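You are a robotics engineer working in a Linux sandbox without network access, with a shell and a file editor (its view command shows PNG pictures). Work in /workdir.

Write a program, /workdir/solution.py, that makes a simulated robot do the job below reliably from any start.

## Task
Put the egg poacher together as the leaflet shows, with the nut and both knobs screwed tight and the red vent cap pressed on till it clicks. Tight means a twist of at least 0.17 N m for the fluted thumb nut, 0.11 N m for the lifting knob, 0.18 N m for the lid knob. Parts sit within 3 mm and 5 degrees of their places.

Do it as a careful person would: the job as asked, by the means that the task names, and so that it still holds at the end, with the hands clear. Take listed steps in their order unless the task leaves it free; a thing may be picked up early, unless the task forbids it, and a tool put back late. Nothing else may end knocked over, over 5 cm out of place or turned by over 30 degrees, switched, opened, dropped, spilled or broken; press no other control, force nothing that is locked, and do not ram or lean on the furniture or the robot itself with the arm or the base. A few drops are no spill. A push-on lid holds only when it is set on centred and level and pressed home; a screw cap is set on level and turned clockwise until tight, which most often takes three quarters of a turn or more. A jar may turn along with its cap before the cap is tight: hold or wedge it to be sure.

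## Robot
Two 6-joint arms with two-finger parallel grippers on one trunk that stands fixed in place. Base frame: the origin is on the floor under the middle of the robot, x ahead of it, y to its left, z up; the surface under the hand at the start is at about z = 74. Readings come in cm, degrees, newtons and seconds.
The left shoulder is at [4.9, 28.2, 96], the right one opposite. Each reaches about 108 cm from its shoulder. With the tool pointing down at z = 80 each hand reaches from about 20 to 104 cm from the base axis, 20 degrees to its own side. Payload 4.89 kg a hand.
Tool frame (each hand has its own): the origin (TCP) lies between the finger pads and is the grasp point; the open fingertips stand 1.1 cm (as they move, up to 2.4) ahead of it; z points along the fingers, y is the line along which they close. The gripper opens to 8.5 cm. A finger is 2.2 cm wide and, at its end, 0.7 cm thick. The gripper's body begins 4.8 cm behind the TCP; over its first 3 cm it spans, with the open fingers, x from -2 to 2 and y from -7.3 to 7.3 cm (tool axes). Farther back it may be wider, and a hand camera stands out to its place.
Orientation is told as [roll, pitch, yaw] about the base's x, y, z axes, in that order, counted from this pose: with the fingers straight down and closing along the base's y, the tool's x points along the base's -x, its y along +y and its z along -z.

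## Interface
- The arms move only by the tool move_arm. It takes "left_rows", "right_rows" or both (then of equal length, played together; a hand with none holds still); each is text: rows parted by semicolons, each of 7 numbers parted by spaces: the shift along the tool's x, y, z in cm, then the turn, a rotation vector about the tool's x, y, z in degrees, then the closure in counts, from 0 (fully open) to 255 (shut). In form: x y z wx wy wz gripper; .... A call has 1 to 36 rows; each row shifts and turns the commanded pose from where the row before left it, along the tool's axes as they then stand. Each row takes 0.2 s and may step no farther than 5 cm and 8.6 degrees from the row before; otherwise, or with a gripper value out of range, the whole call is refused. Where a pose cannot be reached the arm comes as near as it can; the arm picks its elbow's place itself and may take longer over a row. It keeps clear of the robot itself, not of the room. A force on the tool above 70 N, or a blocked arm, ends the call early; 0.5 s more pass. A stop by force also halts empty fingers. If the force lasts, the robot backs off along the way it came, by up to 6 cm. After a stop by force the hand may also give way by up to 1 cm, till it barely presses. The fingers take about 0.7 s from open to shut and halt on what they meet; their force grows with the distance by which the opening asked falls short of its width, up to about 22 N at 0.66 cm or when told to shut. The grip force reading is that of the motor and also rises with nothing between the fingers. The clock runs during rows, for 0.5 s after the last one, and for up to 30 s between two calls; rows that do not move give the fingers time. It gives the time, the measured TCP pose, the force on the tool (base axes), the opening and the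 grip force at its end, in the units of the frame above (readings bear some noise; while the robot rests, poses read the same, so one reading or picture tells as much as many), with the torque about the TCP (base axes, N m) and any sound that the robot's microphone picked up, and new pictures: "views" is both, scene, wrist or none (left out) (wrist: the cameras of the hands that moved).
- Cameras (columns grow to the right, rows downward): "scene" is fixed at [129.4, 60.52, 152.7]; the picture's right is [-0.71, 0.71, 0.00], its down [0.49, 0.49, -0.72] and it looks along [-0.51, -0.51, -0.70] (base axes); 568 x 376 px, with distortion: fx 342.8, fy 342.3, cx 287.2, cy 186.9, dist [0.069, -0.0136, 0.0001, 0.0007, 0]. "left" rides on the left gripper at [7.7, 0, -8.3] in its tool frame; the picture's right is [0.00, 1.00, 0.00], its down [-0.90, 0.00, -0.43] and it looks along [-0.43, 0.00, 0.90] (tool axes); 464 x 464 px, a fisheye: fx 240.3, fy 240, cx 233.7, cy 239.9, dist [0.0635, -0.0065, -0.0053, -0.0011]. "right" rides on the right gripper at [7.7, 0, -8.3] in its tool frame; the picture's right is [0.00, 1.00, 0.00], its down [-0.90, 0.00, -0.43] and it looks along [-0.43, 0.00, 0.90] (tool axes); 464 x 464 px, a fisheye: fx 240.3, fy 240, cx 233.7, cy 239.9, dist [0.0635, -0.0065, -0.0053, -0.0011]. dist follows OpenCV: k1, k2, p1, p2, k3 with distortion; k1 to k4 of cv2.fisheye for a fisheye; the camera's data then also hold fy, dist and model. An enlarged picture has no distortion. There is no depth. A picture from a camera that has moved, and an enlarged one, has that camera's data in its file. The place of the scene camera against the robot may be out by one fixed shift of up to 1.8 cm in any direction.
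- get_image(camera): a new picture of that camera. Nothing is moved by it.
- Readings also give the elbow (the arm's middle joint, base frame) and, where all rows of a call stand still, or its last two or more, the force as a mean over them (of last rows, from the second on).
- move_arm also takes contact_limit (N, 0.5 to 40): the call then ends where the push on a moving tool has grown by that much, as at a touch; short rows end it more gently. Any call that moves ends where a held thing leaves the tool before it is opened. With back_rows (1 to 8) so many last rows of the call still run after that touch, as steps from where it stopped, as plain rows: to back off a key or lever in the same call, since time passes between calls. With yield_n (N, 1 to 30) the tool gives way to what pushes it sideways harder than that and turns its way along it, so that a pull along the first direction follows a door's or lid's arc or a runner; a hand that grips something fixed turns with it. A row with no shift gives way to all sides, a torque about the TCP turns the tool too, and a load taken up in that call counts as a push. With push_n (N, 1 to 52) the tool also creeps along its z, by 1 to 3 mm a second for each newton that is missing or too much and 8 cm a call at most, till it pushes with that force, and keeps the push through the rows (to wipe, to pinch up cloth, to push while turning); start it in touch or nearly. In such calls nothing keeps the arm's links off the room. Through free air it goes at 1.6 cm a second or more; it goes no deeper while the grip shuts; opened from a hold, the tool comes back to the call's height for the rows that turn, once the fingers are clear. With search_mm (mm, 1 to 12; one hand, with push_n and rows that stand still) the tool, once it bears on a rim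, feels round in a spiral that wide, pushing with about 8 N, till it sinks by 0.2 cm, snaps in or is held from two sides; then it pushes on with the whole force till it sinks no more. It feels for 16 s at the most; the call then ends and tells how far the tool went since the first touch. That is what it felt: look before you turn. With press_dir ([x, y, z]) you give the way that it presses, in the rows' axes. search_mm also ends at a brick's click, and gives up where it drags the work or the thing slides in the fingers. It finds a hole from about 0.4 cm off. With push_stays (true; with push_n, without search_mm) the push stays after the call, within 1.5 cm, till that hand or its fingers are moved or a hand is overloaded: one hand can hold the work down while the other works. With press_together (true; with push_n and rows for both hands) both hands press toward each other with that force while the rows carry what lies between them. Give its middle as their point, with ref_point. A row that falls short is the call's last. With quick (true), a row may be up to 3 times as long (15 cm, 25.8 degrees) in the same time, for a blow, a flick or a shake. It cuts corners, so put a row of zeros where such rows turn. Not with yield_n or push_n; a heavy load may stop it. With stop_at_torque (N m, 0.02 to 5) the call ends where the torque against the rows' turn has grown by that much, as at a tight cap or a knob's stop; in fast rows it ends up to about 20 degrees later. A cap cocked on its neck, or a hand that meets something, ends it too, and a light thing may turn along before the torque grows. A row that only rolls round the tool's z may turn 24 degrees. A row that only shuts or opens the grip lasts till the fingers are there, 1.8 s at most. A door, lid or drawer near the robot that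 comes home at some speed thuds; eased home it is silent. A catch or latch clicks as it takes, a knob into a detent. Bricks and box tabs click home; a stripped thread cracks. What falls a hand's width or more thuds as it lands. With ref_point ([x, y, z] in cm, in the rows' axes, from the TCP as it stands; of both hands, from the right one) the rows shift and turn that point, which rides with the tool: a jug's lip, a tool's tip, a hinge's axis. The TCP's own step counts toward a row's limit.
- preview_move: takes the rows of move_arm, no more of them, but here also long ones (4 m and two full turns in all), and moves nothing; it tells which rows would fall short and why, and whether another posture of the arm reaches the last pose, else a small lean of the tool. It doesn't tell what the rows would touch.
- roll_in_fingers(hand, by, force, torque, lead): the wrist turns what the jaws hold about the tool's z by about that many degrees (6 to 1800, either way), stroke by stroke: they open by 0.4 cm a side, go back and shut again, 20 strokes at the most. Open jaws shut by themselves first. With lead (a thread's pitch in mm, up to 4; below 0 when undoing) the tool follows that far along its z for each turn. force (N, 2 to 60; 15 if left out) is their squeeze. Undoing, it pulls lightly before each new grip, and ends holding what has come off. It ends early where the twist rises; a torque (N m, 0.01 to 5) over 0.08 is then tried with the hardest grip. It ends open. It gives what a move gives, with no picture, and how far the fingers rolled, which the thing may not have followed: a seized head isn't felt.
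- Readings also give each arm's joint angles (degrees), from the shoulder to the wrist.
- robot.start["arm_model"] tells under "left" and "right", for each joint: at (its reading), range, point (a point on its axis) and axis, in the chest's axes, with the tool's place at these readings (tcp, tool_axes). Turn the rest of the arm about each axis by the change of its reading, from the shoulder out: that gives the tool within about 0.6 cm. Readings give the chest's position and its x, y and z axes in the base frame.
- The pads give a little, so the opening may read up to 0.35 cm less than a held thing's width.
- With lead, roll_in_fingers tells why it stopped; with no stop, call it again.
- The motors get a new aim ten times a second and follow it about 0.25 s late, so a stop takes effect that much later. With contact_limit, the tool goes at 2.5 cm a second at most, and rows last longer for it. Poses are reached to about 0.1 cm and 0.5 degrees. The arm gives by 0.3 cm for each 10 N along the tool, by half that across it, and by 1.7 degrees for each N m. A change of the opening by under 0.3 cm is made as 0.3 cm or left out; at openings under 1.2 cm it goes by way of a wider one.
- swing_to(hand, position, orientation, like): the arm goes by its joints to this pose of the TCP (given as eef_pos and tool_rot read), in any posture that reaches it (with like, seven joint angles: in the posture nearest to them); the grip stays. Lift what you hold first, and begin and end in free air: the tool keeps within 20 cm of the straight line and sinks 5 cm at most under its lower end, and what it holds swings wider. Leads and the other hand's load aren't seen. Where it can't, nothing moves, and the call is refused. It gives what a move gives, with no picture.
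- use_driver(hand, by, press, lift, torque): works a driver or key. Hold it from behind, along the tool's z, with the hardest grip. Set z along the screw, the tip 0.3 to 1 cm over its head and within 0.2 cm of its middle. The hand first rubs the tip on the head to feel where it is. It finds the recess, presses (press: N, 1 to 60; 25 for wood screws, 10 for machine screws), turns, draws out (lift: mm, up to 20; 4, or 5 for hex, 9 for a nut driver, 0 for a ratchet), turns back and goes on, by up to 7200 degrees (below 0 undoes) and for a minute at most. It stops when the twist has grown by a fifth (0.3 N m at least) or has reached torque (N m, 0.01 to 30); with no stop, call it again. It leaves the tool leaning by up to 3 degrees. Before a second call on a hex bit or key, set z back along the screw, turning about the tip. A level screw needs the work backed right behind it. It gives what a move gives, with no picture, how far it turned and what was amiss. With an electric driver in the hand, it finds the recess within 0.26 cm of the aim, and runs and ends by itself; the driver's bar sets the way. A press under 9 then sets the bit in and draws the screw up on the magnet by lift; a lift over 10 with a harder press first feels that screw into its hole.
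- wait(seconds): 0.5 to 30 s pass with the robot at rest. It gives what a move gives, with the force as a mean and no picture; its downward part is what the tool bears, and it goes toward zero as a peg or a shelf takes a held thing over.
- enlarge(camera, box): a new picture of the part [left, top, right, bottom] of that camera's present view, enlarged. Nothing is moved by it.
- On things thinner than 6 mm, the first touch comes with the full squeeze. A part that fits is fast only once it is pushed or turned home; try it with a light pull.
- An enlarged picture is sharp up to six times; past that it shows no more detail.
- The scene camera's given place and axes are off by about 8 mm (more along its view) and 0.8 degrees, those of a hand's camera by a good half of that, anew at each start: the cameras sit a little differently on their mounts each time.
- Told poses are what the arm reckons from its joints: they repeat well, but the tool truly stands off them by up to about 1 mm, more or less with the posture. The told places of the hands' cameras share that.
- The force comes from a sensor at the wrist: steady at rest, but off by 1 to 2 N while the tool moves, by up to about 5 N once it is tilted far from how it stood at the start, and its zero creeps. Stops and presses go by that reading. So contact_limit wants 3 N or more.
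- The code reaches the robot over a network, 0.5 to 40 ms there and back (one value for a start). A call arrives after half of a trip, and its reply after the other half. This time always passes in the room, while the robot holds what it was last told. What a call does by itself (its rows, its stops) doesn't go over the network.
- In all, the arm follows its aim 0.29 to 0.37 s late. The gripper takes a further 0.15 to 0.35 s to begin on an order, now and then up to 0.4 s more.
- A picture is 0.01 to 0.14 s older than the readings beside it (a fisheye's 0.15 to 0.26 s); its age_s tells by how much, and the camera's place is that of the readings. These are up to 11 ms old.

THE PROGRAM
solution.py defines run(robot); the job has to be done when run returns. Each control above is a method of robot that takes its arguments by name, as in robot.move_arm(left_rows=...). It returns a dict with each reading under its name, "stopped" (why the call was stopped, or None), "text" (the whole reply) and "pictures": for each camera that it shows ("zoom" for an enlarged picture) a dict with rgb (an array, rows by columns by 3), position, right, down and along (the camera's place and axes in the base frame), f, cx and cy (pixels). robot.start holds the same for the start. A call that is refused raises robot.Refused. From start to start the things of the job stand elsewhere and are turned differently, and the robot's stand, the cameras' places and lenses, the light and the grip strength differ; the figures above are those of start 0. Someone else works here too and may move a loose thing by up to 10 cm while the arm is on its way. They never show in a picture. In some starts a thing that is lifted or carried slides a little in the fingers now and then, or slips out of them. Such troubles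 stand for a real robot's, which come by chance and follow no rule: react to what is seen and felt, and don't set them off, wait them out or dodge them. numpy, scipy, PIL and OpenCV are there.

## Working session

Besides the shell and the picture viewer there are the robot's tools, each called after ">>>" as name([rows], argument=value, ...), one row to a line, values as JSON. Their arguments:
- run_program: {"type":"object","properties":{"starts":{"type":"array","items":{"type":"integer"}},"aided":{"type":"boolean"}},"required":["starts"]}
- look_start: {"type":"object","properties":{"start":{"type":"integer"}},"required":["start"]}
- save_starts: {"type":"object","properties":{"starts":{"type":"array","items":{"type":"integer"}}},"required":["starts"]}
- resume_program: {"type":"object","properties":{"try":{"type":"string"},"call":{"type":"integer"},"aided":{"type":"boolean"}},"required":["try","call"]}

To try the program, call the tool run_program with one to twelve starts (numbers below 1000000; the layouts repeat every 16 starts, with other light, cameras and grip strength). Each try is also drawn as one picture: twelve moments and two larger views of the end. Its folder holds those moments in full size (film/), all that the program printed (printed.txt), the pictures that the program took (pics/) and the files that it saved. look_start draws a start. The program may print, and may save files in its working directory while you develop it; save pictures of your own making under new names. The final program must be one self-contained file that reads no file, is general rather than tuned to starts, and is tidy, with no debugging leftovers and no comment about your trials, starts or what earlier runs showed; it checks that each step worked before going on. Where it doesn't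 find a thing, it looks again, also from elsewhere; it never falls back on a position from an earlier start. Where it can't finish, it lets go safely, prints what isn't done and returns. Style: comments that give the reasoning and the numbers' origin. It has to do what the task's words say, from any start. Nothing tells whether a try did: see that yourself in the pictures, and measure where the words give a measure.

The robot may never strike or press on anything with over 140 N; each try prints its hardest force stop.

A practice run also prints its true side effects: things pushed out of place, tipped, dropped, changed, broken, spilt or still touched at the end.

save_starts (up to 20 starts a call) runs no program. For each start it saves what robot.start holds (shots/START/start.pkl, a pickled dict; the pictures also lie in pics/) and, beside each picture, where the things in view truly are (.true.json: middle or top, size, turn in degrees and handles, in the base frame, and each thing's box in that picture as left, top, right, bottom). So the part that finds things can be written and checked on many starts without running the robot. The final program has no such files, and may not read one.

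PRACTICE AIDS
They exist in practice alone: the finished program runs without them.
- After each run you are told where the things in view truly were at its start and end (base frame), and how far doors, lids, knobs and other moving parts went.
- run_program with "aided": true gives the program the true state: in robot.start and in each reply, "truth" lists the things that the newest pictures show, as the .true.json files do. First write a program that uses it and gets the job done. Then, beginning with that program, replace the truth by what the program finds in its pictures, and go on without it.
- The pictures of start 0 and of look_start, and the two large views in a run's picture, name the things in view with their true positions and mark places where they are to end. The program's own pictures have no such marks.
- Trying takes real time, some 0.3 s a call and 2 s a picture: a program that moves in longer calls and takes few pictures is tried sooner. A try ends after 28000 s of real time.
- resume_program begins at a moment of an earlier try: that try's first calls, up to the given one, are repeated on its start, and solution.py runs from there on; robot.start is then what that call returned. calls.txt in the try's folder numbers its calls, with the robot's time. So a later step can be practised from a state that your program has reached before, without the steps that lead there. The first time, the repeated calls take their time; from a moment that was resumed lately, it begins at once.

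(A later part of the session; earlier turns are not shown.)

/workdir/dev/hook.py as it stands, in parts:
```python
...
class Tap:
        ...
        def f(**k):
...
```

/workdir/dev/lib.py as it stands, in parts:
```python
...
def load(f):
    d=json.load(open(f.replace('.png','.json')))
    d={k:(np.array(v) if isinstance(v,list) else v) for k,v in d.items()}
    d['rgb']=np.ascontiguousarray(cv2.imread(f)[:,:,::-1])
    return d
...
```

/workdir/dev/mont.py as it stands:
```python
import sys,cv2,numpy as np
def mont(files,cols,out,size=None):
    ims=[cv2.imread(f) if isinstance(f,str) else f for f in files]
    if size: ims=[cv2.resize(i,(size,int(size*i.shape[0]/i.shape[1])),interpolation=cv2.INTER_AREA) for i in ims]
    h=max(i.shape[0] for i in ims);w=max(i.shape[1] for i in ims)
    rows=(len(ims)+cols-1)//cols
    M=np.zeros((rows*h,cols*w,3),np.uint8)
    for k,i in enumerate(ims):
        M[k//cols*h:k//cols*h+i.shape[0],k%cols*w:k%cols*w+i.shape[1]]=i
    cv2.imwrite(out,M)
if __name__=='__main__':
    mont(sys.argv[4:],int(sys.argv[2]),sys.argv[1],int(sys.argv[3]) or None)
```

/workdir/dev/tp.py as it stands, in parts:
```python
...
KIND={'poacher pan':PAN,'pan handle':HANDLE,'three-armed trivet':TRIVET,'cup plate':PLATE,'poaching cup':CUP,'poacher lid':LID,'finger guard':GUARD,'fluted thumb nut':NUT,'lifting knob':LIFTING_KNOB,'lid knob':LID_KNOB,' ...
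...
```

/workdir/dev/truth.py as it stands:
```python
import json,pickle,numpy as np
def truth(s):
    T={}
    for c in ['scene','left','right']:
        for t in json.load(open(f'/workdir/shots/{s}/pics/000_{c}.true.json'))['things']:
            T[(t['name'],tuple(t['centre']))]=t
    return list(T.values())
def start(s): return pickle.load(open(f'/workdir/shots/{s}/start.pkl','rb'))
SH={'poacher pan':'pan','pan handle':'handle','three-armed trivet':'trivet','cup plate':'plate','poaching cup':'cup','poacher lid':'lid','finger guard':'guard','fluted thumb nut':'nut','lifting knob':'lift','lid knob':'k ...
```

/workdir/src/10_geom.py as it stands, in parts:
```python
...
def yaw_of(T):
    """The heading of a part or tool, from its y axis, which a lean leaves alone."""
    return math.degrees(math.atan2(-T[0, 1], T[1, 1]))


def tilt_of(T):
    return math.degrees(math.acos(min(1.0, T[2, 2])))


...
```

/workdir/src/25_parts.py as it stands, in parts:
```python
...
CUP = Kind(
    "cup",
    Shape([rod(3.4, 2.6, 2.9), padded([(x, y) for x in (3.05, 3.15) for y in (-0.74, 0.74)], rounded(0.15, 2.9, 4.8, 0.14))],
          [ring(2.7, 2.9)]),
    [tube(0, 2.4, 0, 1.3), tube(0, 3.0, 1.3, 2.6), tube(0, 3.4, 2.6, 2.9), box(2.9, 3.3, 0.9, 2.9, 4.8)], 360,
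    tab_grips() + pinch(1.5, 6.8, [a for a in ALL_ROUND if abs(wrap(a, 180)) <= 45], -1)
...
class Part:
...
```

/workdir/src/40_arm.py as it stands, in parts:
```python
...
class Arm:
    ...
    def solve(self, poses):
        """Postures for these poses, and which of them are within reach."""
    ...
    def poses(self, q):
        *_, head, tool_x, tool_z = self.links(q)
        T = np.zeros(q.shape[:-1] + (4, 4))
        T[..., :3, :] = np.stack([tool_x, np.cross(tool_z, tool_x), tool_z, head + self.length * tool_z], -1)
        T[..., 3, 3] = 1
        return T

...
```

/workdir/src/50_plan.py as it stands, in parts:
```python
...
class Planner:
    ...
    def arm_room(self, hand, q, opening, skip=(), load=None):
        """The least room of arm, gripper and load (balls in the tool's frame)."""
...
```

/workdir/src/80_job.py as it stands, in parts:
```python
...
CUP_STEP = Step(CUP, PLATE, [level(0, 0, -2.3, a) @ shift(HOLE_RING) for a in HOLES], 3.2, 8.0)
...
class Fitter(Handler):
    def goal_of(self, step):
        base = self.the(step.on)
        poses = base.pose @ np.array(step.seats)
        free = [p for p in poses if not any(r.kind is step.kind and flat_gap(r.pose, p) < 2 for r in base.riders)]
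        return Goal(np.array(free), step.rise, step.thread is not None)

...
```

```bash
cd /workdir && cat src/80_job.py dev/hook.py dev/tr.py
```

```text
# ----------------------------------------------------------------------------
# The job
# ----------------------------------------------------------------------------

# pitch (cm) and start (the part's height over its seat as it meets the thread)
# are measured; tight (N m) is the task's. The trivet and the lid would turn
# along, so they are pressed down (N) while the thread runs and as it tightens.
Thread = namedtuple("Thread", "pitch start tight running_push tightening_push")
# seats are poses in the frame of the part named by on. The part first meets
# that one entry cm above its seat, and is brought in at rise cm above it.
Step = namedtuple("Step", "kind on seats entry rise thread", defaults=[None])


def any_turn(x, z):
    return [level(x, 0, z, a) for a in ALL_ROUND]


CUP_STEP = Step(CUP, PLATE, [level(0, 0, -2.3, a) @ shift(HOLE_RING) for a in HOLES], 3.2, 8.0)
STEPS = [
    Step(HANDLE, PAN, [shift(11.1, 0, 4.6)], 2.4, 4.5),
    Step(NUT, PAN, any_turn(13.6, 6.2), 0.8, 3.5, Thread(0.11, 0.65, 0.17, 2, 2)),
    Step(TRIVET, PAN, [level(0, 0, 0.4, a) for a in (0, 120, 240)], 6.7, 8.5),
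    Step(PLATE, TRIVET, [level(0, 0, 3.25, a) for a in (0, 90, 180, 270)], 3.4, 5.5),
    Step(LIFTING_KNOB, PLATE, any_turn(0, 1.85), 0.8, 4.0, Thread(0.12, 0.7, 0.11, 8, 18)),
    CUP_STEP, CUP_STEP, CUP_STEP, CUP_STEP,
    Step(LID, PAN, [level(0, 0, 6.3, VENT)], 0.9, 4.0),
    Step(GUARD, LID, any_turn(0, 4.82), 2.1, 5.0),
    Step(LID_KNOB, LID, any_turn(0, 6.02), 0.9, 4.0, Thread(0.12, 0.7, 0.18, 8, 14)),
    Step(CAP, LID, any_turn(6.0, 3.02), 1.1, 4.0),
]
SEATED = 0.25            # cm; the task allows 0.3
ROLL_A_ROW = 20          # degrees; 24 are allowed
ATTEMPTS = 6


class Fitter(Handler):
    def goal_of(self, step):
        base = self.the(step.on)
        poses = base.pose @ np.array(step.seats)
        free = [p for p in poses if not any(r.kind is step.kind and flat_gap(r.pose, p) < 2 for r in base.riders)]
        return Goal(np.array(free), step.rise, step.thread is not None)

    def fetch(self, step):
        """Takes a part for this step with a grip that fits; gives the hand and the seat."""
        for _ in range(4):
            goal = self.goal_of(step)
            parts = [part for part in self.parts if part.kind is step.kind and part.loose]
            moves = [(move, part) for part in parts if (move := self.direct(part, part.pose, goal))]
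            if moves:
                move, part = min(moves, key=lambda pair: pair[0].cost)
                self.take(part, move.hand, move.grip)
                return move.hand, inv(self.the(step.on).pose) @ move.goal
            for part in parts:
                move = self.detour(part, part.pose, goal)
                if move:
                    self.shift_part(part, move)
                    break
            else:
                break
        raise Trouble(f"no way was found to bring the {step.kind.name} in")

    def insert(self, hand, step, seat):
        """Lines the held part up with its seat by sight, and lowers it in."""
        base = self.the(step.on)
        rests_at = step.thread.start if step.thread else step.entry * (step.kind is CAP)
        self.travel(hand, raised(base.pose @ seat @ hand.hold, step.rise))
        for attempt in range(4):
            self.see_hold(hand)
            if not self.measure(hand, base, 1.0, 5, (base.pose @ seat)[:3, 3] + min(step.entry, 2.4) * UP):
                raise Gone(base, base.middle)
            left = self.lower(hand, base.pose @ seat, step.entry + 0.4)
            if left > rests_at + SEATED and attempt:
                hand.play([hand.aim], still=2, push_n=8, search_mm=3)
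                left = hand.held_pose[2, 3] - (base.pose @ seat)[2, 3]
            if left < rests_at + SEATED:
                return
            hand.line(raised(hand.pose, step.rise - left), 0.5)
        raise Trouble(f"the {step.kind.name} does not go in")

    def free_roll(self, hand, way):
        """How far the wrist can roll from here, clockwise (way 1) or back (-1)."""
        angles = np.arange(5, 340, 5)
        poses = np.array([hand.aim @ turn(z=way * a) for a in angles])
        q, ok = hand.arm.solve(poses)
        ok &= self.arm_room(hand, q, hand.grip.opening, [hand.part]) > LEAST_ROOM
        return 5 * int(np.argmin(np.r_[ok, False]))

    def regrip(self, hand, tool):
        """Opens, rolls back as far as the wrist can by whole flats, and shuts again about tool."""
        period = hand.part.kind.period or 5
        unloaded = raised(hand.aim, GIVE[2] * hand.push)
        hand.play([unloaded])
        hand.move_fingers(hand.grip.opening)
        hand.tare = None
        angle = self.free_roll(hand, -1) // period * period
        rows = math.ceil(angle / ROLL_A_ROW)
        hand.play([hand.aim @ turn(z=-angle * k / rows) for k in range(1, rows + 1)], still=1)
        hand.settle(tool_pose(tool, yaw_of(hand.pose)))
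        hand.tare, zero = hand.force, hand.torque[2]
        hand.move_fingers(0)
        self.check_hold(hand)
        return zero

    def screw(self, hand, step, seat):
        """Runs a nut or knob down its thread, stroke by stroke, and tightens it."""
        thread, part = step.thread, hand.part
        start = hand.held_pose
        axis = level(*start[:3, 3])
        # The first stroke goes about the part's own axis, however it lies in the fingers.
        first = raised(hand.aim, GIVE[2] * (hand.push - min(thread.running_push, 5)))
        angles = np.arange(8, self.free_roll(hand, 1), 8)
        hand.play([first] + [axis @ level(0, 0, -thread.pitch * a / 360, -a) @ inv(axis) @ first for a in angles],
                  stop_at_torque=0.12)
        self.check_hold(hand)
        lift = hand.grip.hold[2, 3]
        home = (self.the(step.on).pose @ seat)[2, 3] + lift
        height = hand.held_pose[2, 3] + lift
        hand.hold = hand.grip.hold
        for _ in range(20):
            zero = self.regrip(hand, (*axis[:2, 3], max(height, home)))
            pressed = raised(hand.aim, -GIVE[2] * thread.running_push)
            angle = self.free_roll(hand, 1)
            angles = np.linspace(0, angle, math.ceil(angle / ROLL_A_ROW) + 1)
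            reply = hand.play([pressed] + [pressed @ level(0, 0, thread.pitch * a / 360, a) for a in angles],
                              stop_at_torque=0.65 * thread.tight)
            height = hand.pose[2, 3]
            if reply["stopped"] or height < home + 0.05:
                if self.free_roll(hand, 1) < 45:
                    zero = self.regrip(hand, (*axis[:2, 3], max(height, home)))
                if self.tighten(hand, thread, zero):
                    if height > home + SEATED + 0.1:
                        raise Trouble(f"the {part.kind.name} is stuck above its seat")
                    return
        raise Trouble(f"the {part.kind.name} does not get tight")

    def tighten(self, hand, thread, zero):
        """Turns on by small steps, reading the twist at rest, till it is well over
        the task's figure: the reading is uncertain by 0.03 N m."""
        aim = raised(hand.aim, GIVE[2] * (hand.push - thread.tightening_push))
        twists = []
        for angle in range(0, 42, 3):
            hand.play([aim @ turn(z=angle)], still=2)
            twists.append(hand.torque[2] - zero)
            if twists[-1] > thread.tight + 0.06:
                return True
        if hand.part.kind is NUT and max(twists) > 0.1:
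            # The fingers slip on the nut at about this twist; this control squeezes harder.
            hand.play([raised(hand.aim, GIVE[2] * hand.push)])
            hand.heard, hand.tare = "", None
            hand.call("roll_in_fingers", hand=hand.name, by=120, lead=10 * thread.pitch, torque=thread.tight + 0.08)
            hand.tare = hand.force
            return "torque asked for" in hand.heard
        return max(twists) > thread.tight + 0.035

    def press_cap(self, hand, cap, goal):
        """Presses the cap home with the shut fingertips, harder by steps, till it clicks."""
        ahead = tip_ahead(0) + CAP.shape.corners[:, 2].max()
        tool = tool_pose(goal[:3, 3] + ahead * UP, yaw_of(hand.pose))
        hand.move_fingers(0)
        hand.settle(raised(tool, 1.6))
        hand.tare = hand.force
        hand.line(tool, 0.1, contact_limit=TOUCH)
        # Push fits take up to 45 N.
        for force in (12, 22, 32, 42, 50):
            if "click" in hand.heard:
                break
            hand.line(raised(hand.aim, GIVE[2] * (hand.push - force)), 0.1, still=2)
        left = hand.pose[2, 3] - tool[2, 3]
        hand.line(raised(hand.pose, 3), 0.4)
        hand.tare = None
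        if "click" not in hand.heard or left > SEATED:
            raise Trouble("the vent cap did not click")

    def do_step(self, step):
        hand, seat = self.fetch(step)
        part, base = hand.part, self.the(step.on)
        hand.heard = ""
        self.insert(hand, step, seat)
        if step.thread:
            self.screw(hand, step, seat)
        self.let_go(hand, raised(hand.pose, 5))
        part.pose, part.base = base.pose @ (seat if step.kind is CUP else step.seats[0]), base
        base.riders.append(part)
        if step.kind is CAP:
            self.press_cap(hand, part, part.pose)
        self.inspect(part)

    def inspect(self, part):
        pan = self.the(PAN)
        hand = self.go_to_see(part.middle, 28)
        self.measure(hand, pan, 1.0, 5)
        pose, share = locate(part.kind, self.views_of(hand, part, 1.0), part.pose, 0.8, 30)
        return pose, share

    def recover(self, trouble):
        for hand in self.hands:
            try:
                self.check_hold(hand)
            except Gone as gone:
                trouble = gone
            if hand.part:
                self.put_down(hand, self.origin)
        if isinstance(trouble, Gone):
            self.find_again(trouble.part, trouble.around)

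    def assemble(self):
        self.survey()
        for step in STEPS:
            for attempt in range(ATTEMPTS):
                try:
                    self.do_step(step)
                    break
                except Trouble as trouble:
                    print(trouble)
                    self.recover(trouble)
            else:
                raise Trouble(f"the {step.kind.name} could not be fitted")


def run(robot):
    hands = [Hand(robot, name) for name in ("left", "right")]
    fitter = Fitter(hands, 74.0)
    try:
        fitter.assemble()
    except Trouble as trouble:
        print("Not done:", trouble)
    for hand in hands:
        fitter.rest(hand)

# ======================= DEV HOOK =======================
import sys, os, pickle, json, time
class Tap:
    def __init__(s, robot):
        s.r = robot; s.start = robot.start; s.Refused = robot.Refused; s.n = 0; s.log = open('log.txt', 'w', buffering=1); s.t = 0; s.rec = []
    def __getattr__(s, name):
        def f(**k):
            t0 = time.time()
            r = getattr(s.r, name)(**k); s.n += 1; s.t = r.get('t', s.t); s.last = r
            h = k.get('hand') or ('left' if 'left_rows' in k else 'right' if 'right_rows' in k else None)
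            o = {a: b for a, b in k.items() if not a.endswith('_rows')}
            n = len(k[h + '_rows'].split(';')) if name == 'move_arm' else ''
            x = ''
            if h: x = f"{h[0]} p{r[h+'_eef_pos']} r{r[h+'_tool_rot']} F{r[h+'_contact_force']} T{r[h+'_wrist_torque']} op{r[h+'_opening']}".replace(', ', ' ')
            extra = ''
            if name not in ('enlarge', 'get_image'):
                extra = ' | '.join(l for l in r['text'].split('\n') if l and not l.startswith(('left joints','right joints','left_', 'right_', 't:', 'chest', 'truth')))[:400]
            say(f"  #{s.n} t{s.t} {name}{n} {o or ''} {x} {extra}")
            s.rec.append((name, k, {a: ({c: {d: e for d, e in p.items() if d != 'rgb'} for c, p in b.items()} if a == 'pictures' else b) for a, b in r.items()}))
            return r
        return f
def say(*a):
    print(*a, file=TAP.log)
def pp(T): return f"({T[0,3]:.2f} {T[1,3]:.2f} {T[2,3]:.2f} y{yaw_of(T):.1f} t{tilt_of(T):.1f})"
def p6(T): return '[' + ' '.join(f'{v:.2f}' for v in six_of(T)) + ']'
KIND = {'poacher pan':PAN,'pan handle':HANDLE,'three-armed trivet':TRIVET,'cup plate':PLATE,'poaching cup':CUP,'poacher lid':LID,'finger guard':GUARD,'fluted thumb nut':NUT,'lifting knob':LIFTING_KNOB,'lid knob':LID_KNOB,'vent cap':CAP,'leaflet':LEAFLET}
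def true_pose(t):
    k=KIND[t['name']];T=level(t['centre'][0],t['centre'][1],t['foot_top_z'][0],t['yaw'])
    if k is PAN: return T@shift(-2.8)
    if k is HANDLE: return T@shift(-7.8)
    if k is TRIVET: return T@shift(0,-1.98)
    if k is LID: return T@turn(z=-90)
    if k is LEAFLET: return T@turn(z=-90)@shift(9.55)
    if k is LIFTING_KNOB: return T@turn(z=30)
    return T
def overlay(view, items, tag):
    im = cv2.convertScaleAbs(np.ascontiguousarray(view.rgb[:, :, ::-1]), alpha=1.3)
    for (shape, pose), col in zip(items, [(0,255,0),(255,0,255),(255,255,0),(0,255,255)]*4):
        for u in view.outline(shape, pose, 300)[1]: im[int(round(u[1])), int(round(u[0]))] = col
    cv2.putText(im, tag, (3, 14), 0, 0.5, (0, 255, 255), 1)
    cv2.imwrite(f'ov_{TAP.n:03d}_{tag.split()[0]}.jpg', im)
# tracing of the real program (dev only)
def wrapm(cls,name,before=None,after=None):
    f=getattr(cls,name)
    def g(self,*a,**k):
        if before: say(before(self,*a,**k))
        t0=time.time()
        try: r=f(self,*a,**k)
        except Trouble as e:
            if not getattr(e,'said',0): say('TROUBLE in',name,':',e);e.said=1
            raise
        if after: say(after(self,r,*a,**k),f'({time.time()-t0:.0f}s)')
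        return r
    setattr(cls,name,g)
_locate=locate
def locate(kind,views,pose,span,sweep=0.0,sigma=ON_TABLE):
    p,sh=_locate(kind,views,pose,span,sweep,sigma)
    who=sys._getframe(1).f_code.co_name
    if who=='measure': who=sys._getframe(2).f_code.co_name
    if who not in('identify','survey'):
        say('see',who,kind.name,pp(p),'moved',p6(inv(pose)@p),f'share {sh:.2f}')
        for i,v in enumerate(views): overlay(v,[(kind.shape,p)],f'{who}{i} {kind.name} {sh:.2f}')
    return p,sh
wrapm(Fitter,'survey',after=lambda W,r:f'SURVEY table {W.table:.2f} '+'; '.join(p.kind.name+pp(p.pose) for p in W.parts)+' mounts '+' '.join(p6(h.mount) for h in W.hands))
wrapm(Fitter,'scan',after=lambda W,r,*a:'scan '+' '.join(f'{f.part.kind.name}{pp(f.part.pose)}{f.merit:.2f}' for f in r))
wrapm(Fitter,'take',lambda W,p,h,g:f'TAKE {p.kind.name} {pp(p.pose)} {h.name} lean {g.lean} width {g.width} fits {g.fits}',lambda W,r,p,h,g:'hold vs grip '+p6(inv(g.hold)@h.hold)+' bias '+p6(h.bias))
wrapm(Fitter,'see_hold',after=lambda W,r,h:'hold vs grip '+p6(inv(h.grip.hold)@h.hold))
wrapm(Fitter,'put_down',lambda W,h,p:f'PUT {h.part.kind.name} {pp(p)}')
wrapm(Fitter,'lower',after=lambda W,r,h,*a:f'LOWERED {h.part.kind.name} left {r:.2f} push {h.push:.1f}')
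wrapm(Fitter,'screw',lambda W,h,*a:'SCREW')
wrapm(Fitter,'tighten',lambda W,h,t,z:f'TIGHTEN zero {z}',lambda W,r,*a:f'TIGHT {r}')
wrapm(Fitter,'find_again',lambda W,p,a:f'FIND {p.kind.name}',lambda W,r,p,a:f'FOUND {pp(p.pose)}')
wrapm(Fitter,'fetch');wrapm(Fitter,'insert');wrapm(Fitter,'press_cap',lambda *a:'PRESS')
_do=Fitter.do_step
def do_step(W,step):
    n=sum(p.base is not None for p in W.parts)
    say('STEP',n,step.kind.name,'call',TAP.n,'t',TAP.t)
    if not any(h.part for h in W.hands):
        pickle.dump(([(h.mount,h.closure,h.camera) for h in W.hands],[(p.kind.name,p.pose,p.base and W.parts.index(p.base)) for p in W.parts],W.table,W.bare),open(f'state_{TAP.n+BASE}.pkl','wb'))
    return _do(W,step)
Fitter.do_step=do_step
BASE=0
_run=run
def run(robot):
    global TAP,STEPS,BASE
    TAP=robot=Tap(robot)
    if 'arm_model' not in robot.start or robot.start['t']>0:
        f=open('/workdir/dev/resume.txt').read().split()[0];BASE=int(f.split('_')[-1][:-4])
        hs,ps,table,bare=pickle.load(open('/workdir/runs/'+f,'rb'))
        st=pickle.load(open(f"/workdir/shots/{int(f.split('start')[1].split('/')[0])%16}/start.pkl",'rb'))
        now=robot.wait(seconds=0.5)
        pics={n:robot.get_image(camera=n)['pictures'][n] for n in('left','right')}
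        robot.start={**st,**now,'pictures':pics}
        def survey(W):
            K={k.name:k for k in KIND.values()};W.table,W.bare=table,bare;W.parts=[Part(K[n],p) for n,p,b in ps]
            for p,(_,_,b) in zip(W.parts,ps):
                if b is not None: p.base=W.parts[b];p.base.riders.append(p)
            for h,(m,c,cam) in zip(W.hands,hs): h.mount,h.closure=m,c
        Fitter.survey=survey;STEPS=STEPS[sum(b is not None for _,_,b in ps):]
    _run(robot)
```

```bash
cd /workdir && ls runs | tail -8; ls runs/017_start30 | grep -v "^ov_" | head -40; grep -v "^  #" runs/017_start30/log.txt | cut -c1-230 | tail -120
```

```text
016_start24
016_start25
016_start26
016_start27
016_start29
016_start31
017_start28
017_start30
calls.txt
film
film.png
log.txt
pics
printed.txt
solution.py
state_162.pkl
state_180.pkl
state_199.pkl
state_267.pkl
state_291.pkl
state_316.pkl
state_334.pkl
state_75.pkl
state_94.pkl
scan  (3s)
scan pan(72.79 -35.74 74.00 y-19.4 t0.0)0.31 lid(75.83 -39.21 74.00 y101.4 t0.0)0.70 plate(43.45 -44.71 74.00 y33.4 t0.0)0.94 lid knob(64.47 -57.84 74.00 y-0.1 t0.0)0.81 nut(86.01 -7.06 74.00 y-8.9 t0.0)0.32 lifting knob(61.11 22.
scan pan(67.27 -7.89 74.00 y90.7 t0.0)0.65 (4s)
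scan nut(87.37 -8.30 74.00 y-0.1 t0.0)0.39 (2s)
scan lid knob(50.84 -9.63 74.00 y0.7 t0.0)0.41 nut(86.15 -8.67 74.00 y-6.2 t0.0)0.38 (2s)
SURVEY table 73.98 leaflet(44.00 -3.60 73.98 y-0.0 t0.0); cup(52.28 32.80 73.99 y-104.6 t0.0); plate(43.89 -44.56 73.98 y34.0 t0.0); vent cap(56.02 16.01 73.98 y2.4 t0.0); cup(52.09 5.99 73.98 y169.7 t0.0); lid knob(65.26 -57.65 7
STEP 0 handle call 75 t 105.0
TAKE handle (84.06 9.11 73.97 y-76.6 t0.0) left lean 12 width 2.5 fits True
see take handle (84.03 8.99 73.96 y-76.7 t0.0) moved [0.11 -0.05 -0.01 0.00 0.00 -0.05] share 0.95
see take handle (84.09 9.00 73.96 y-76.9 t0.0) moved [0.01 0.06 0.00 0.00 -0.00 -0.19] share 0.82
hold vs grip [0.05 -0.04 0.01 -0.17 0.10 -0.34] bias [0.04 -0.02 0.03 -0.94 -1.75 -0.30] (15s)
see see_hold handle (67.11 3.58 83.28 y91.1 t2.3) moved [-0.16 -0.06 0.20 0.76 3.86 0.43] share 0.74
hold vs grip [0.03 0.01 -0.19 0.67 -3.77 -0.12] (1s)
see insert pan (67.34 -7.38 73.97 y91.9 t0.0) moved [-0.02 -0.08 -0.01 0.00 0.00 0.73] share 0.84
LOWERED handle left -0.05 push 2.1 (9s)
see inspect pan (67.36 -7.40 73.97 y92.6 t0.0) moved [-0.03 -0.02 -0.01 0.00 0.00 0.73] share 0.72
see inspect handle (67.18 3.58 78.57 y93.1 t0.0) moved [-0.12 -0.32 0.00 0.00 0.00 0.53] share 0.75
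STEP 1 nut call 94 t 157.2
TAKE nut (59.85 40.68 73.98 y24.3 t0.0) left lean 0 width 2.45 fits True
see take nut (60.00 40.76 73.98 y23.2 t0.0) moved [0.17 0.01 -0.00 0.00 0.00 -1.11] share 0.79
see take nut (60.03 40.75 73.97 y21.9 t0.0) moved [0.02 -0.02 -0.00 0.00 0.00 -1.30] share 0.92
hold vs grip [0.03 0.02 -0.03 -0.00 -0.00 -1.28] bias [0.04 -0.03 -0.05 -0.54 -0.27 -0.03] (10s)
see see_hold nut (66.86 6.15 83.45 y2.6 t1.8) moved [0.08 -0.03 -0.03 -0.79 -1.08 -0.10] share 0.88
hold vs grip [0.05 0.01 -0.03 -0.03 -0.19 -0.95] (1s)
see insert pan (67.29 -7.36 73.96 y92.4 t0.0) moved [0.04 0.06 -0.01 -0.00 -0.00 -0.20] share 0.70
LOWERED nut left 0.80 push 1.6 (4s)
SCREW
TIGHTEN zero 0.0
TIGHT True (12s)
see inspect pan (67.29 -7.37 73.95 y92.7 t0.0) moved [-0.00 0.00 -0.01 0.00 0.00 0.30] share 0.79
see inspect nut (66.82 6.21 80.15 y70.6 t0.0) moved [-0.02 -0.17 -0.00 -0.00 -0.00 -22.13] share 0.75
STEP 2 trivet call 162 t 307.9
TAKE trivet (37.87 29.88 73.98 y4.4 t0.0) left lean 0 width 1.8 fits True
see take trivet (37.94 30.00 73.96 y4.4 t0.0) moved [0.08 0.12 -0.02 -0.00 0.00 0.03] share 0.94
see take trivet (37.96 29.97 73.95 y4.5 t0.0) moved [0.02 -0.03 -0.01 -0.00 -0.00 0.11] share 0.94
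hold vs grip [-0.07 0.05 -0.05 0.10 -0.00 0.09] bias [0.03 0.01 -0.05 0.08 0.16 0.02] (11s)
see see_hold trivet (67.23 -7.29 82.63 y-28.1 t3.5) moved [-0.10 0.11 -0.12 0.73 3.28 -0.83] share 0.80
hold vs grip [0.05 -0.01 -0.17 0.82 -3.29 -0.74] (1s)
see insert pan (67.22 -7.42 73.96 y92.8 t0.0) moved [-0.05 0.07 0.01 0.00 0.00 0.06] share 0.83
LOWERED trivet left -0.04 push 0.8 (11s)
see inspect pan (67.21 -7.37 73.95 y92.3 t0.0) moved [0.04 0.01 -0.01 -0.00 0.00 -0.44] share 0.85
see inspect trivet (67.24 -7.56 74.35 y93.6 t0.0) moved [-0.19 -0.02 0.00 0.00 -0.00 1.24] share 0.90
STEP 3 plate call 180 t 344.1
TAKE plate (43.89 -44.56 73.98 y34.0 t0.0) right lean 0 width 2.05 fits True
see take plate (43.94 -44.52 73.98 y33.9 t0.0) moved [0.06 0.01 -0.00 -0.00 0.00 -0.07] share 0.97
see take plate (44.00 -44.44 73.97 y33.9 t0.0) moved [0.10 0.03 -0.01 -0.00 0.00 -0.04] share 0.98
hold vs grip [-0.11 -0.04 0.05 -0.11 -0.10 0.09] bias [0.00 0.01 0.01 -0.39 -0.03 0.05] (15s)
see see_hold plate (67.11 -7.50 83.18 y92.4 t0.6) moved [-0.10 0.00 -0.01 0.06 -0.22 0.15] share 0.92
hold vs grip [-0.17 0.04 0.05 -0.02 0.26 0.30] (1s)
see insert trivet (67.21 -7.44 74.36 y93.3 t0.0) moved [-0.06 0.01 0.01 0.00 -0.00 0.95] share 0.92
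LOWERED plate left 0.10 push 2.2 (14s)
see inspect pan (67.19 -7.32 74.00 y94.4 t0.0) moved [0.05 0.02 0.05 -0.00 -0.00 2.03] share 0.86
see inspect plate (67.28 -7.42 77.65 y93.2 t0.0) moved [-0.04 -0.09 0.00 0.00 -0.00 -2.12] share 0.91
STEP 4 lifting knob call 199 t 385.1
TAKE lifting knob (61.03 23.40 73.98 y-3.8 t0.0) left lean 0 width 2.5 fits True
see take lifting knob (61.08 23.43 73.98 y-3.7 t0.0) moved [0.05 0.03 -0.00 -0.00 0.00 0.06] share 0.93
see take lifting knob (61.13 23.47 73.96 y-3.1 t0.0) moved [0.04 0.04 -0.01 0.00 0.00 0.64] share 0.96
hold vs grip [-0.02 -0.03 -0.10 0.00 -0.10 0.63] bias [-0.00 -0.01 -0.01 0.03 0.26 -0.23] (13s)
see see_hold lifting knob (67.05 -7.64 83.46 y33.6 t5.0) moved [-0.11 -0.11 0.06 -2.48 4.27 -1.41] share 0.80
hold vs grip [0.02 -0.16 -0.04 -4.94 -0.08 -0.76] (1s)
see insert plate (67.31 -7.52 77.63 y93.4 t0.0) moved [-0.14 -0.12 -0.02 0.00 -0.00 -1.95] share 0.88
LOWERED lifting knob left 0.69 push 1.3 (5s)
SCREW
TIGHTEN zero -0.01
TIGHT True (5s)
see inspect pan (67.05 -7.55 73.97 y97.9 t0.0) moved [-0.21 0.15 -0.02 0.00 -0.00 3.52] share 0.50
see inspect lifting knob (67.39 -7.47 79.48 y86.3 t0.0) moved [0.23 -0.23 0.02 -0.00 0.00 -10.54] share 0.93
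STEP 5 cup call 267 t 541.8
TAKE cup (52.09 5.99 73.98 y169.7 t0.0) left lean 0 width 1.8 fits True
see take cup (52.04 6.06 73.99 y169.5 t0.0) moved [0.07 -0.06 0.01 -0.00 -0.00 -0.16] share 0.96
see take cup (52.06 6.07 73.99 y169.4 t0.0) moved [-0.02 -0.01 -0.01 0.00 0.00 -0.14] share 0.99
hold vs grip [0.06 0.04 -0.05 -0.10 0.00 -0.20] bias [-0.07 0.03 -0.08 0.06 0.15 -0.59] (11s)
see see_hold cup (63.07 -4.56 83.30 y141.6 t1.9) moved [0.06 -0.01 0.10 1.11 1.01 0.19] share 0.70
hold vs grip [0.06 -0.02 0.05 -0.20 -2.34 -0.05] (1s)
see insert plate (67.37 -7.51 77.61 y97.2 t0.0) moved [0.20 -0.21 -0.00 -0.00 0.00 0.28] share 0.83
LOWERED cup left 0.27 push 0.8 (11s)
see see_hold cup (63.27 -4.65 82.97 y142.5 t2.2) moved [0.01 0.16 -0.21 2.04 0.52 0.93] share 0.54
hold vs grip [0.00 -0.02 -0.19 -2.23 -1.85 0.92] (1s)
see insert plate (67.37 -7.52 77.63 y97.2 t0.0) moved [-0.01 0.01 0.02 0.00 0.00 0.00] share 0.82
LOWERED cup left 0.05 push 0.5 (14s)
see inspect pan (67.25 -7.38 73.96 y101.4 t0.0) moved [0.14 -0.23 -0.01 -0.00 0.00 3.53] share 0.76
see inspect cup (63.46 -4.33 75.34 y141.0 t0.0) moved [-0.11 -0.16 0.03 -0.00 0.00 -4.66] share 0.96
STEP 6 cup call 291 t 589.3
TAKE cup (52.28 32.80 73.99 y-104.6 t0.0) right lean 0 width 1.8 fits True
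see take cup (52.30 32.93 74.08 y-104.8 t0.0) moved [-0.13 -0.01 0.09 0.00 0.01 -0.16] share 0.97
see take cup (52.48 32.48 74.08 y-107.8 t0.0) moved [0.39 0.29 -0.00 -0.00 0.00 -3.05] share 0.28
hold vs grip [0.01 0.02 0.07 0.20 -0.09 0.23] bias [-0.03 -0.19 -0.12 -2.54 -0.19 0.64] (17s)
see see_hold cup (64.97 -11.63 83.23 y-124.3 t2.5) moved [-0.09 0.44 0.17 4.68 1.59 -0.69] share 0.59
hold vs grip [-0.05 -0.03 0.14 -4.46 1.53 -0.52] (1s)
see insert plate (67.36 -7.45 77.63 y96.3 t0.0) moved [-0.08 0.22 0.01 0.00 0.00 -4.36] share 0.80
LOWERED cup left 0.38 push 0.9 (14s)
see see_hold cup (63.91 -11.05 83.24 y-125.9 t3.7) moved [-0.27 -0.24 -0.07 -0.76 1.76 2.27] share 1.00
hold vs grip [0.04 -0.09 -0.02 -3.71 3.30 1.75] (1s)
see insert plate (67.28 -7.42 77.62 y95.8 t0.0) moved [0.04 0.08 -0.00 0.00 -0.00 -0.50] share 0.81
LOWERED cup left 0.20 push 1.0 (12s)
see inspect pan (67.21 -7.33 73.98 y102.8 t0.0) moved [0.06 0.03 0.02 -0.00 0.00 1.42] share 0.69
see inspect cup (64.00 -11.45 75.37 y-127.5 t0.0) moved [0.02 -0.06 0.03 0.00 0.00 0.21] share 0.98
STEP 7 cup call 316 t 648.1
TAKE cup (73.28 17.25 73.98 y-86.7 t0.0) right lean 0 width 1.8 fits True
see take cup (73.32 17.31 74.05 y-87.7 t0.0) moved [-0.05 0.04 0.07 -0.00 -0.00 -0.98] share 0.98
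see take cup (73.34 17.31 74.08 y-85.4 t0.0) moved [-0.00 0.02 0.02 0.00 -0.00 2.26] share 0.93
hold vs grip [0.01 -0.04 0.02 0.10 -0.10 2.18] bias [0.00 0.02 0.02 0.35 -0.07 0.12] (13s)
see see_hold cup (70.54 -3.30 83.25 y51.8 t0.4) moved [0.02 -0.13 -0.01 -0.43 -0.09 -0.25] share 0.92
hold vs grip [0.01 0.07 0.03 0.02 0.09 2.10] (1s)
see insert plate (67.33 -7.43 77.69 y96.2 t0.0) moved [-0.08 -0.08 0.04 0.00 0.00 -1.08] share 0.90
LOWERED cup left 0.11 push 0.4 (12s)
see inspect pan (67.21 -7.34 74.00 y101.6 t0.0) moved [-0.01 0.00 0.01 -0.00 0.00 -1.27] share 0.85
see inspect cup (70.61 -3.36 75.40 y50.7 t0.0) moved [0.04 0.12 0.00 -0.00 -0.00 0.83] share 0.97
STEP 8 cup call 334 t 687.3
TROUBLE in fetch : no way was found to bring the cup in
STEP 8 cup call 334 t 687.3
TROUBLE in fetch : no way was found to bring the cup in
STEP 8 cup call 334 t 687.3
TROUBLE in fetch : no way was found to bring the cup in
STEP 8 cup call 334 t 687.3
TROUBLE in fetch : no way was found to bring the cup in
STEP 8 cup call 334 t 687.3
TROUBLE in fetch : no way was found to bring the cup in
STEP 8 cup call 334 t 687.3
TROUBLE in fetch : no way was found to bring the cup in
```

View /workdir/start0/pics/000_scene.png

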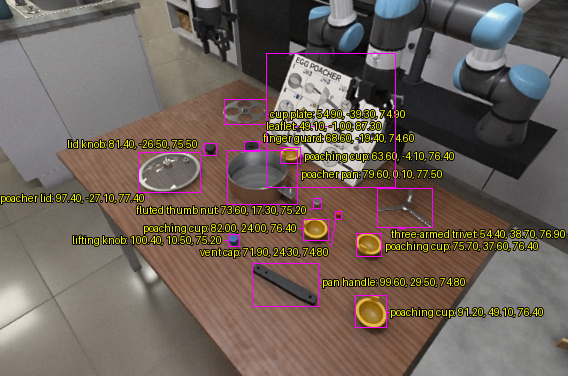

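View /workdir/runs/017_start30/film.png

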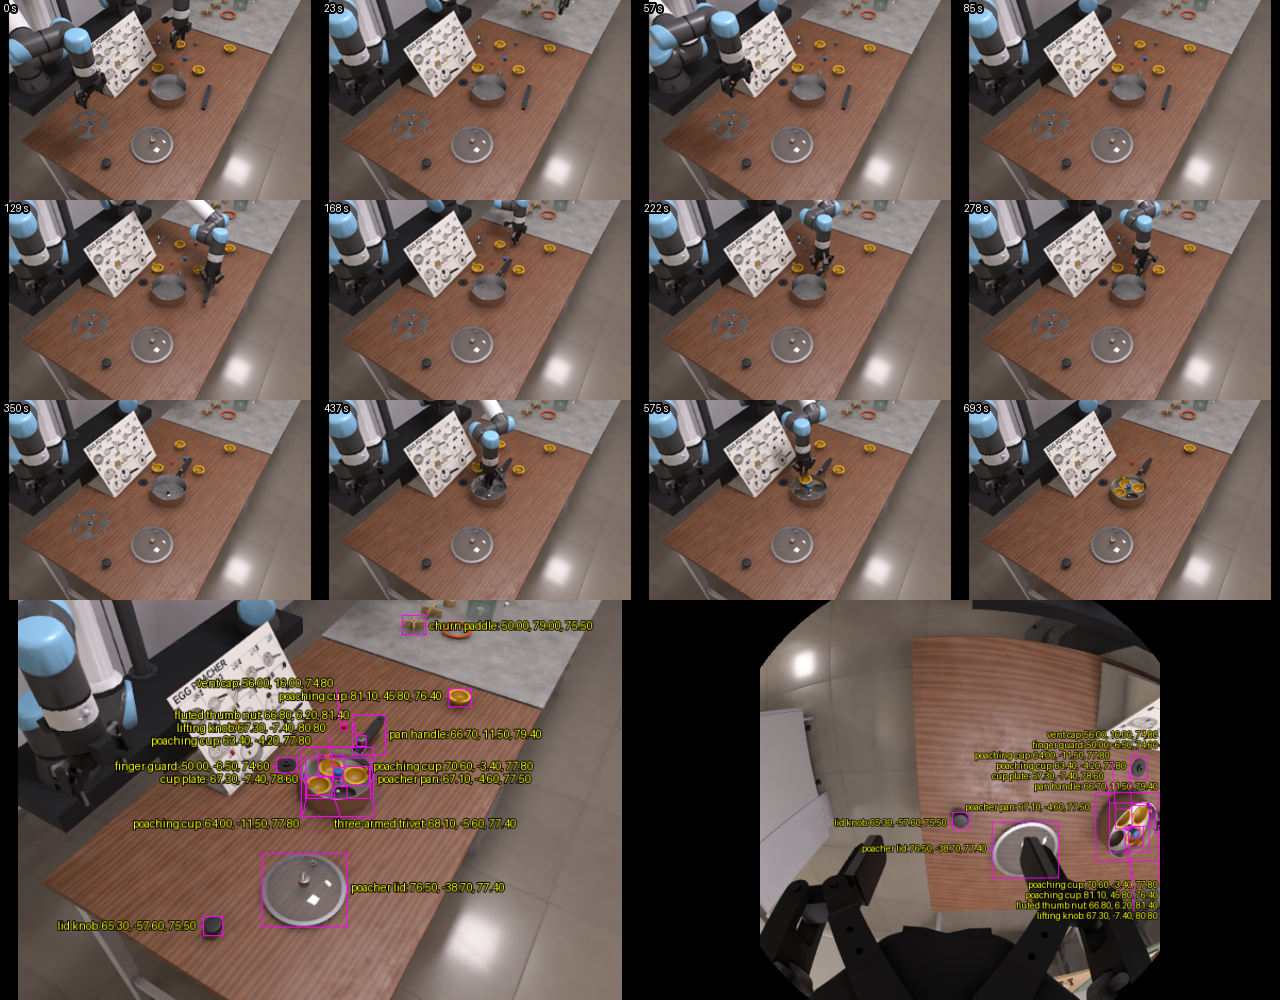

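```bash
cd /workdir && cat runs/017_start30/printed.txt | head -60; cat dev/tp.py; cat dev/lib.py; cat dev/ih.py; ls runs/017_start30/film; ls shots/0
```

```text
no way was found to bring the cup in
no way was found to bring the cup in
no way was found to bring the cup in
no way was found to bring the cup in
no way was found to bring the cup in
no way was found to bring the cup in
Not done: the cup could not be fitted
from lib import *
from truth import *
import time
KIND={'poacher pan':PAN,'pan handle':HANDLE,'three-armed trivet':TRIVET,'cup plate':PLATE,'poaching cup':CUP,'poacher lid':LID,'finger guard':GUARD,'fluted thumb nut':NUT,'lifting knob':LIFTING_KNOB,'lid knob':LID_KNOB,'vent cap':CAP,'leaflet':LEAFLET}
def true_pose(t):
    k=KIND[t['name']];T=level(t['centre'][0],t['centre'][1],t['foot_top_z'][0],t['yaw'])
    if k is PAN: return T@shift(-2.8)
    if k is HANDLE: return T@shift(-7.8)
    if k is TRIVET: return T@shift(0,-1.98)
    if k is LID: return T@turn(z=-90)
    if k is LEAFLET: return T@turn(z=-90)@shift(9.55)
    if k is LIFTING_KNOB: return T@turn(z=30)
    return T
class FakeHand:
    def __init__(s,n,d):
        s.name=n;s.arm=Arm(d['arm_model'][n],shift(0,0,96));s.pose=tool_pose((48,58*(1 if n=='left' else -1),112),0);s.posture=s.arm.solve(s.pose)[0]
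def goals(pan,kind,free=HOLES):
    any_=np.array([turn(z=a) for a in range(0,360,15)])
    lid=pan@level(0,0,6.3,VENT)
    if kind is HANDLE: return Goal(np.array([pan@shift(11.1,0,4.6)]),4.5,False)
    if kind is NUT: return Goal(pan@shift(13.6,0,6.2)@any_,3.5,True)
    if kind is TRIVET: return Goal(np.array([pan@level(0,0,.3,a) for a in(0,120,240)]),8.5,False)
    if kind is PLATE: return Goal(np.array([pan@level(0,0,3.5,a) for a in(0,90,180,270)]),5.5,False)
    if kind is LIFTING_KNOB: return Goal(pan@shift(0,0,5.3)@any_,4,True)
    if kind is CUP: return Goal(np.array([pan@level(0,0,1.2,a)@shift(5.2) for a in free]),8,False)
    if kind is LID: return Goal(np.array([lid]),4,False)
    if kind is GUARD: return Goal(lid@shift(0,0,4.8)@any_,5,False)
    if kind is LID_KNOB: return Goal(lid@shift(0,0,6)@any_,4,True)
    if kind is CAP: return Goal(lid@shift(6,0,3)@any_,4,False)
def sim(s,parts=None):
    d=start(s);hands=[FakeHand(n,d) for n in('left','right')]
    P=Planner(hands,74.);P.parts=parts or [Part(KIND[t['name']],true_pose(t)) for t in truth(s)]
    P.bare=cv2.convexHull(np.vstack([apply(p.pose,p.kind.shape.corners)[:,:2] for p in P.parts]).astype(np.float32))
    pan=[p for p in P.parts if p.kind is PAN][0];out=[];free=list(HOLES);t0=time.time()
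    def do(part,m,rise=None):
        h=m.hand;a=part.pose@m.grip.hold@shift(z=-BACK_OFF)
        b=m.goal@m.grip.hold;b=raised(b,rise) if rise else b@shift(z=-BACK_OFF)
        w1=P.way(h,h.pose,a,m.grip.opening)
        load=part.kind.balls.copy();load[:,:3]=apply(inv(m.grip.hold),load[:,:3])
        w2=P.way(h,a,b,m.grip.width,[part],load)
        part.pose=m.goal
        return f"{h.name[0].upper()}{m.grip.lean or ''}"+('!w1' if w1 is None else '')+('!w2' if w2 is None else '')
    for kind in [HANDLE,NUT,TRIVET,PLATE,LIFTING_KNOB,CUP,CUP,CUP,CUP,LID,GUARD,LID_KNOB,CAP]:
        g=goals(pan.pose,kind,free);txt=kind.name[:6]+':'
        for _ in range(4):
            cands=[p for p in P.parts if p.kind is kind and not p.fitted]
            ms=[(m,p) for p in cands if (m:=P.direct(p,p.pose,g))]
            if ms:
                m,p=min(ms,key=lambda x:x[0].cost);txt+=do(p,m,g.rise)+(f'({m.cost:.1f})' if m.cost>3 else '');p.fitted=True
                if kind is CUP: free.pop(int(np.argmin([flat_gap(a,m.goal) for a in g.poses])))
                break
            for p in cands:
                m=P.detour(p,p.pose,g)
                if m: break
            if not m:
                txt+='FAIL'+('fit' if not P.fitters(p,g) else '')+str(p.pose[:2,3].round());p.fitted=True;p.pose=g.poses[0]
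                if kind is CUP: free.pop(0)
                break
            txt+=do(p,m)+(f'({m.cost:.1f})' if m.cost>6 else '')+'>'
        out.append(txt)
    print(s,' '.join(out),f'{time.time()-t0:.0f}s',flush=True)
if __name__=='__main__':
    d=start(0)
    for n in('left','right'):
        a=Arm(d['arm_model'][n],shift(0,0,96));T=shift(*d[n+'_eef_pos']);T[:3,:3]=Rotation.from_euler('xyz',d[n+'_tool_rot'],degrees=True).as_matrix()@TOOL_DOWN[:3,:3]
        T=T@turn(10,20,30);q,ok=a.solve(T);print(np.degrees(a.solve(T@inv(turn(10,20,30)))[0]).round(1),gap(a.poses(q),T))
    for s in map(int,sys.argv[1:]): sim(s)
import sys,glob,json,os
sys.path.insert(0,'/workdir/dev')
for f in sorted(glob.glob('/workdir/src/[0-8]*.py')): exec(compile(open(f).read(),f,'exec'))
from mont import mont
from scipy.spatial import cKDTree
def load(f):
    d=json.load(open(f.replace('.png','.json')))
    d={k:(np.array(v) if isinstance(v,list) else v) for k,v in d.items()}
    d['rgb']=np.ascontiguousarray(cv2.imread(f)[:,:,::-1])
    return d
def draw(view,items,gain=1.3,col=(0,255,0),count=500):
    im=cv2.convertScaleAbs(np.ascontiguousarray(view.rgb[:,:,::-1]),alpha=gain)
    for shape,pose in items:
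        p,uv,n=view.outline(shape,pose,count)
        for u in uv: 
            im[int(round(u[1])),int(round(u[0]))]=col
    return im
def fitdims(make,par,free,views,pose,sigma=ANY_HEIGHT,mount=None,reaches=(14,10,7,5,4,3,3,2.5),sp=0.3):
    par=dict(par);first=pose;p0=dict(par)
    for reach in reaches:
        sh=make(**par);pert=[make(**{**par,k:par[k]+0.01}) for k in free]
        O=[];W=[];J=[]
        for v in views:
            if mount is not None: v.pose=v.told@mount
            o,w,a,b=edge_terms(sh,v,pose,reach)
            if not len(o): continue
            pts,uv,n=v.outline(sh,pose,400)
            eye=apply(inv(pose),v.pose[:3,3]);cols=[]
            for s2 in pert:
                q,al=s2.edge_points(eye,0.01);d,i=cKDTree(q).query(pts)
                cols.append(np.where(d<0.03,((v.pixels(apply(pose,q[i]))-uv)*n).sum(1)/0.01,0))
            O.append(o);W.append(w);J.append(np.c_[a,b,np.array(cols).T.reshape(len(o),-1)])
        O,W,J=map(np.concatenate,(O,W,J))
        sg=np.r_[sigma,[0.5 if mount is not None else 1e-5]*6,[sp]*len(free)]
        st=robust_step(O,W,J,reach,sg,np.r_[six_of(inv(first)@pose),six_of(mount) if mount is not None else np.zeros(6),[par[k]-p0[k] for k in free]])
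        pose=pose@nudge(st[:6])
        if mount is not None: mount=mount@nudge(st[6:12])
        for k,d in zip(free,st[12:]): par[k]+=d
    print({k:round(float(par[k]),3) for k in free},'pose',pose[:3,3].round(3),round(yaw_of(pose),2),'share',np.mean(W*(abs(O)<1.3)).round(2),'med',np.median(abs(O[W>.5])).round(2), '' if mount is None else six_of(mount).round(3))
    return par,pose,mount
from tp import *
import re
def pics(run):
    "call number -> (view, tool pose)"
    out={};files=sorted(glob.glob(f'/workdir/runs/{run}/pics/*_zoom.png'),key=lambda f:int(f.split('/')[-1].split('_')[0]));k=0;last={}
    for l in open(f'/workdir/runs/{run}/log.txt'):
        m=re.search(r' ([lr]) p\[(.*?)\] r\[(.*?)\].* op([\d.]+)',l)
        if m:
            T=shift(*map(float,m[2].split()));T[:3,:3]=Rotation.from_euler('xyz',list(map(float,m[3].split())),degrees=True).as_matrix()@TOOL_DOWN[:3,:3];last[m[1]]=(T,float(m[4]))
        m=re.match(r"  #(\d+) \S+ enlarge \{'camera': '(.)",l)
        if m: out[int(m[1])]=(files[k],m[2],*last[m[2]]);k+=1
    return out
if __name__=='__main__':
    run=sys.argv[1];P=pics(run);ims=[]
    tk=sorted(int(f.split('_')[-2]) for f in glob.glob(f'/workdir/runs/{run}/ov_*_take0.jpg'));sh=sorted(int(f.split('_')[-3]) for f in glob.glob(f'/workdir/runs/{run}/ov_*_see_hold0.jpg'))
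    for n in [sh[int(i)] for i in sys.argv[2:]]:
        m=max(t for t in tk if t<n);A,B=View(load(P[m][0])),View(load(P[n][0]))
        Km=lambda v:np.array([[v.lens['f'],0,v.lens['cx']],[0,v.lens['f'],v.lens['cy']],[0,0,1]])
        Ra,Rb=(inv(P[i][2])@v.pose for i,v in((m,A),(n,B)))
        H=Km(A)@Ra[:3,:3].T@Rb[:3,:3]@np.linalg.inv(Km(B));b=cv2.warpPerspective(B.rgb,H,A.rgb.shape[1::-1])
        e=lambda im:cv2.Canny(cv2.GaussianBlur(im,(0,0),1),15,40)
        ims.append(np.dstack([e(b),e(b),e(A.rgb)]))
    mont(ims,4,'/workdir/pics/m.png')
00_0s.png
01_23s.png
02_57s.png
03_85s.png
04_129s.png
05_168s.png
06_222s.png
07_278s.png
08_350s.png
09_437s.png
10_575s.png
11_693s.png
pics
start.pkl
```

```bash
cd /workdir && cat > dev/st.py <<'EOF'
from tp import *
import pickle
class FH(FakeHand):
    part=None
def world(f):
    hs,ps,table,bare=pickle.load(open('/workdir/runs/'+f,'rb'))
    d=start(int(f.split('start')[1].split('/')[0])%16)
    W=Fitter([FH(n,d) for n in('left','right')],table);W.bare=bare
    K={k.name:k for k in KIND.values()};W.parts=[Part(K[n],p) for n,p,b in ps]
    for p,(_,_,b) in zip(W.parts,ps):
        if b is not None: p.base=W.parts[b];p.base.riders.append(p)
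    return W
def pp(T): return f"({T[0,3]:.2f} {T[1,3]:.2f} {T[2,3]:.2f} y{yaw_of(T):.1f} t{tilt_of(T):.1f})"
EOF
cd dev && cat > t1.py <<'EOF'
from st import *
W=world('017_start30/state_334.pkl')
for p in W.parts: print(p.kind.name,pp(p.pose))
g=W.goal_of(CUP_STEP);print([pp(p) for p in g.poses])
part=[p for p in W.parts if p.kind is CUP and p.loose][0]
for h in W.hands:
    for gr in CUP.grips:
        if gr.fits:
            T=g.poses[0]@gr.hold;q,ok=h.arm.solve(T[None])
            rooms={p.kind.name+str(i):round(float(W.arm_room(h,q,gr.opening,[o for o in W.parts if o is not p])[0]),2) for i,p in enumerate(W.parts) if p is not part}
            print(h.name,gr.lean,ok,np.degrees(q[0]).round(),{k:v for k,v in rooms.items() if v<1})
EOF
python3 t1.py
```

```text
leaflet (44.00 -3.60 73.98 y-0.0 t0.0)
cup (63.98 -11.42 75.40 y-130.1 t0.0)
plate (67.33 -7.45 77.70 y94.9 t0.0)
vent cap (56.02 16.01 73.98 y2.4 t0.0)
cup (63.35 -4.10 75.40 y139.9 t0.0)
lid knob (65.26 -57.65 73.98 y-0.4 t0.0)
handle (64.99 3.54 78.59 y101.6 t0.0)
cup (80.92 45.79 73.98 y-69.0 t0.0)
cup (70.68 -3.47 75.40 y49.9 t0.0)
finger guard (50.17 -6.63 73.98 y0.5 t0.0)
trivet (67.22 -7.40 74.40 y102.5 t0.0)
lifting knob (67.33 -7.45 79.55 y94.9 t0.0)
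nut (64.49 5.99 80.19 y101.6 t0.0)
lid (76.56 -38.74 73.99 y101.6 t0.0)
pan (67.21 -7.34 74.00 y101.6 t0.0)
['(71.30 -10.80 75.40 y-40.1 t0.0)']
left 0 [ True] [-30.  62.  43.  -0.  -0. -10.] {'plate2': 0.63, 'pan14': 0.01}
left 0 [False] [-30.  62.  43.  -0.  -0. 170.] {'plate2': 0.63, 'pan14': 0.01}
left 12 [ True] [-29.  55.  61. -12.  -2. -10.] {'plate2': 0.51, 'pan14': 0.08}
left 12 [False] [-29.  55.  61. -12.  -2. 170.] {'plate2': 0.51, 'pan14': 0.08}
left 22 [ True] [-29.  53.  72. -22.  -4. -11.] {'plate2': 0.42, 'pan14': 0.08}
left 22 [False] [-29.  53.  72. -22.  -4. 169.] {'plate2': 0.42, 'pan14': 0.08}
right 0 [ True] [ 13.  44.  79.   0.  -0. -53.] {'plate2': 0.63, 'pan14': 0.01}
right 0 [ True] [ 13.  44.  79.   0.  -0. 127.] {'plate2': 0.63, 'pan14': 0.01}
right 12 [ True] [ 17.  43.  85.  -7. -10. -56.] {'plate2': 0.51, 'pan14': 0.08}
right 12 [ True] [ 17.  43.  85.  -7. -10. 124.] {'plate2': 0.51, 'pan14': 0.08}
right 22 [ True] [ 20.  43.  88. -11. -19. -58.] {'plate2': 0.42, 'pan14': 0.08}
right 22 [ True] [ 20.  43.  88. -11. -19. 122.] {'plate2': 0.42, 'pan14': 0.08}
```

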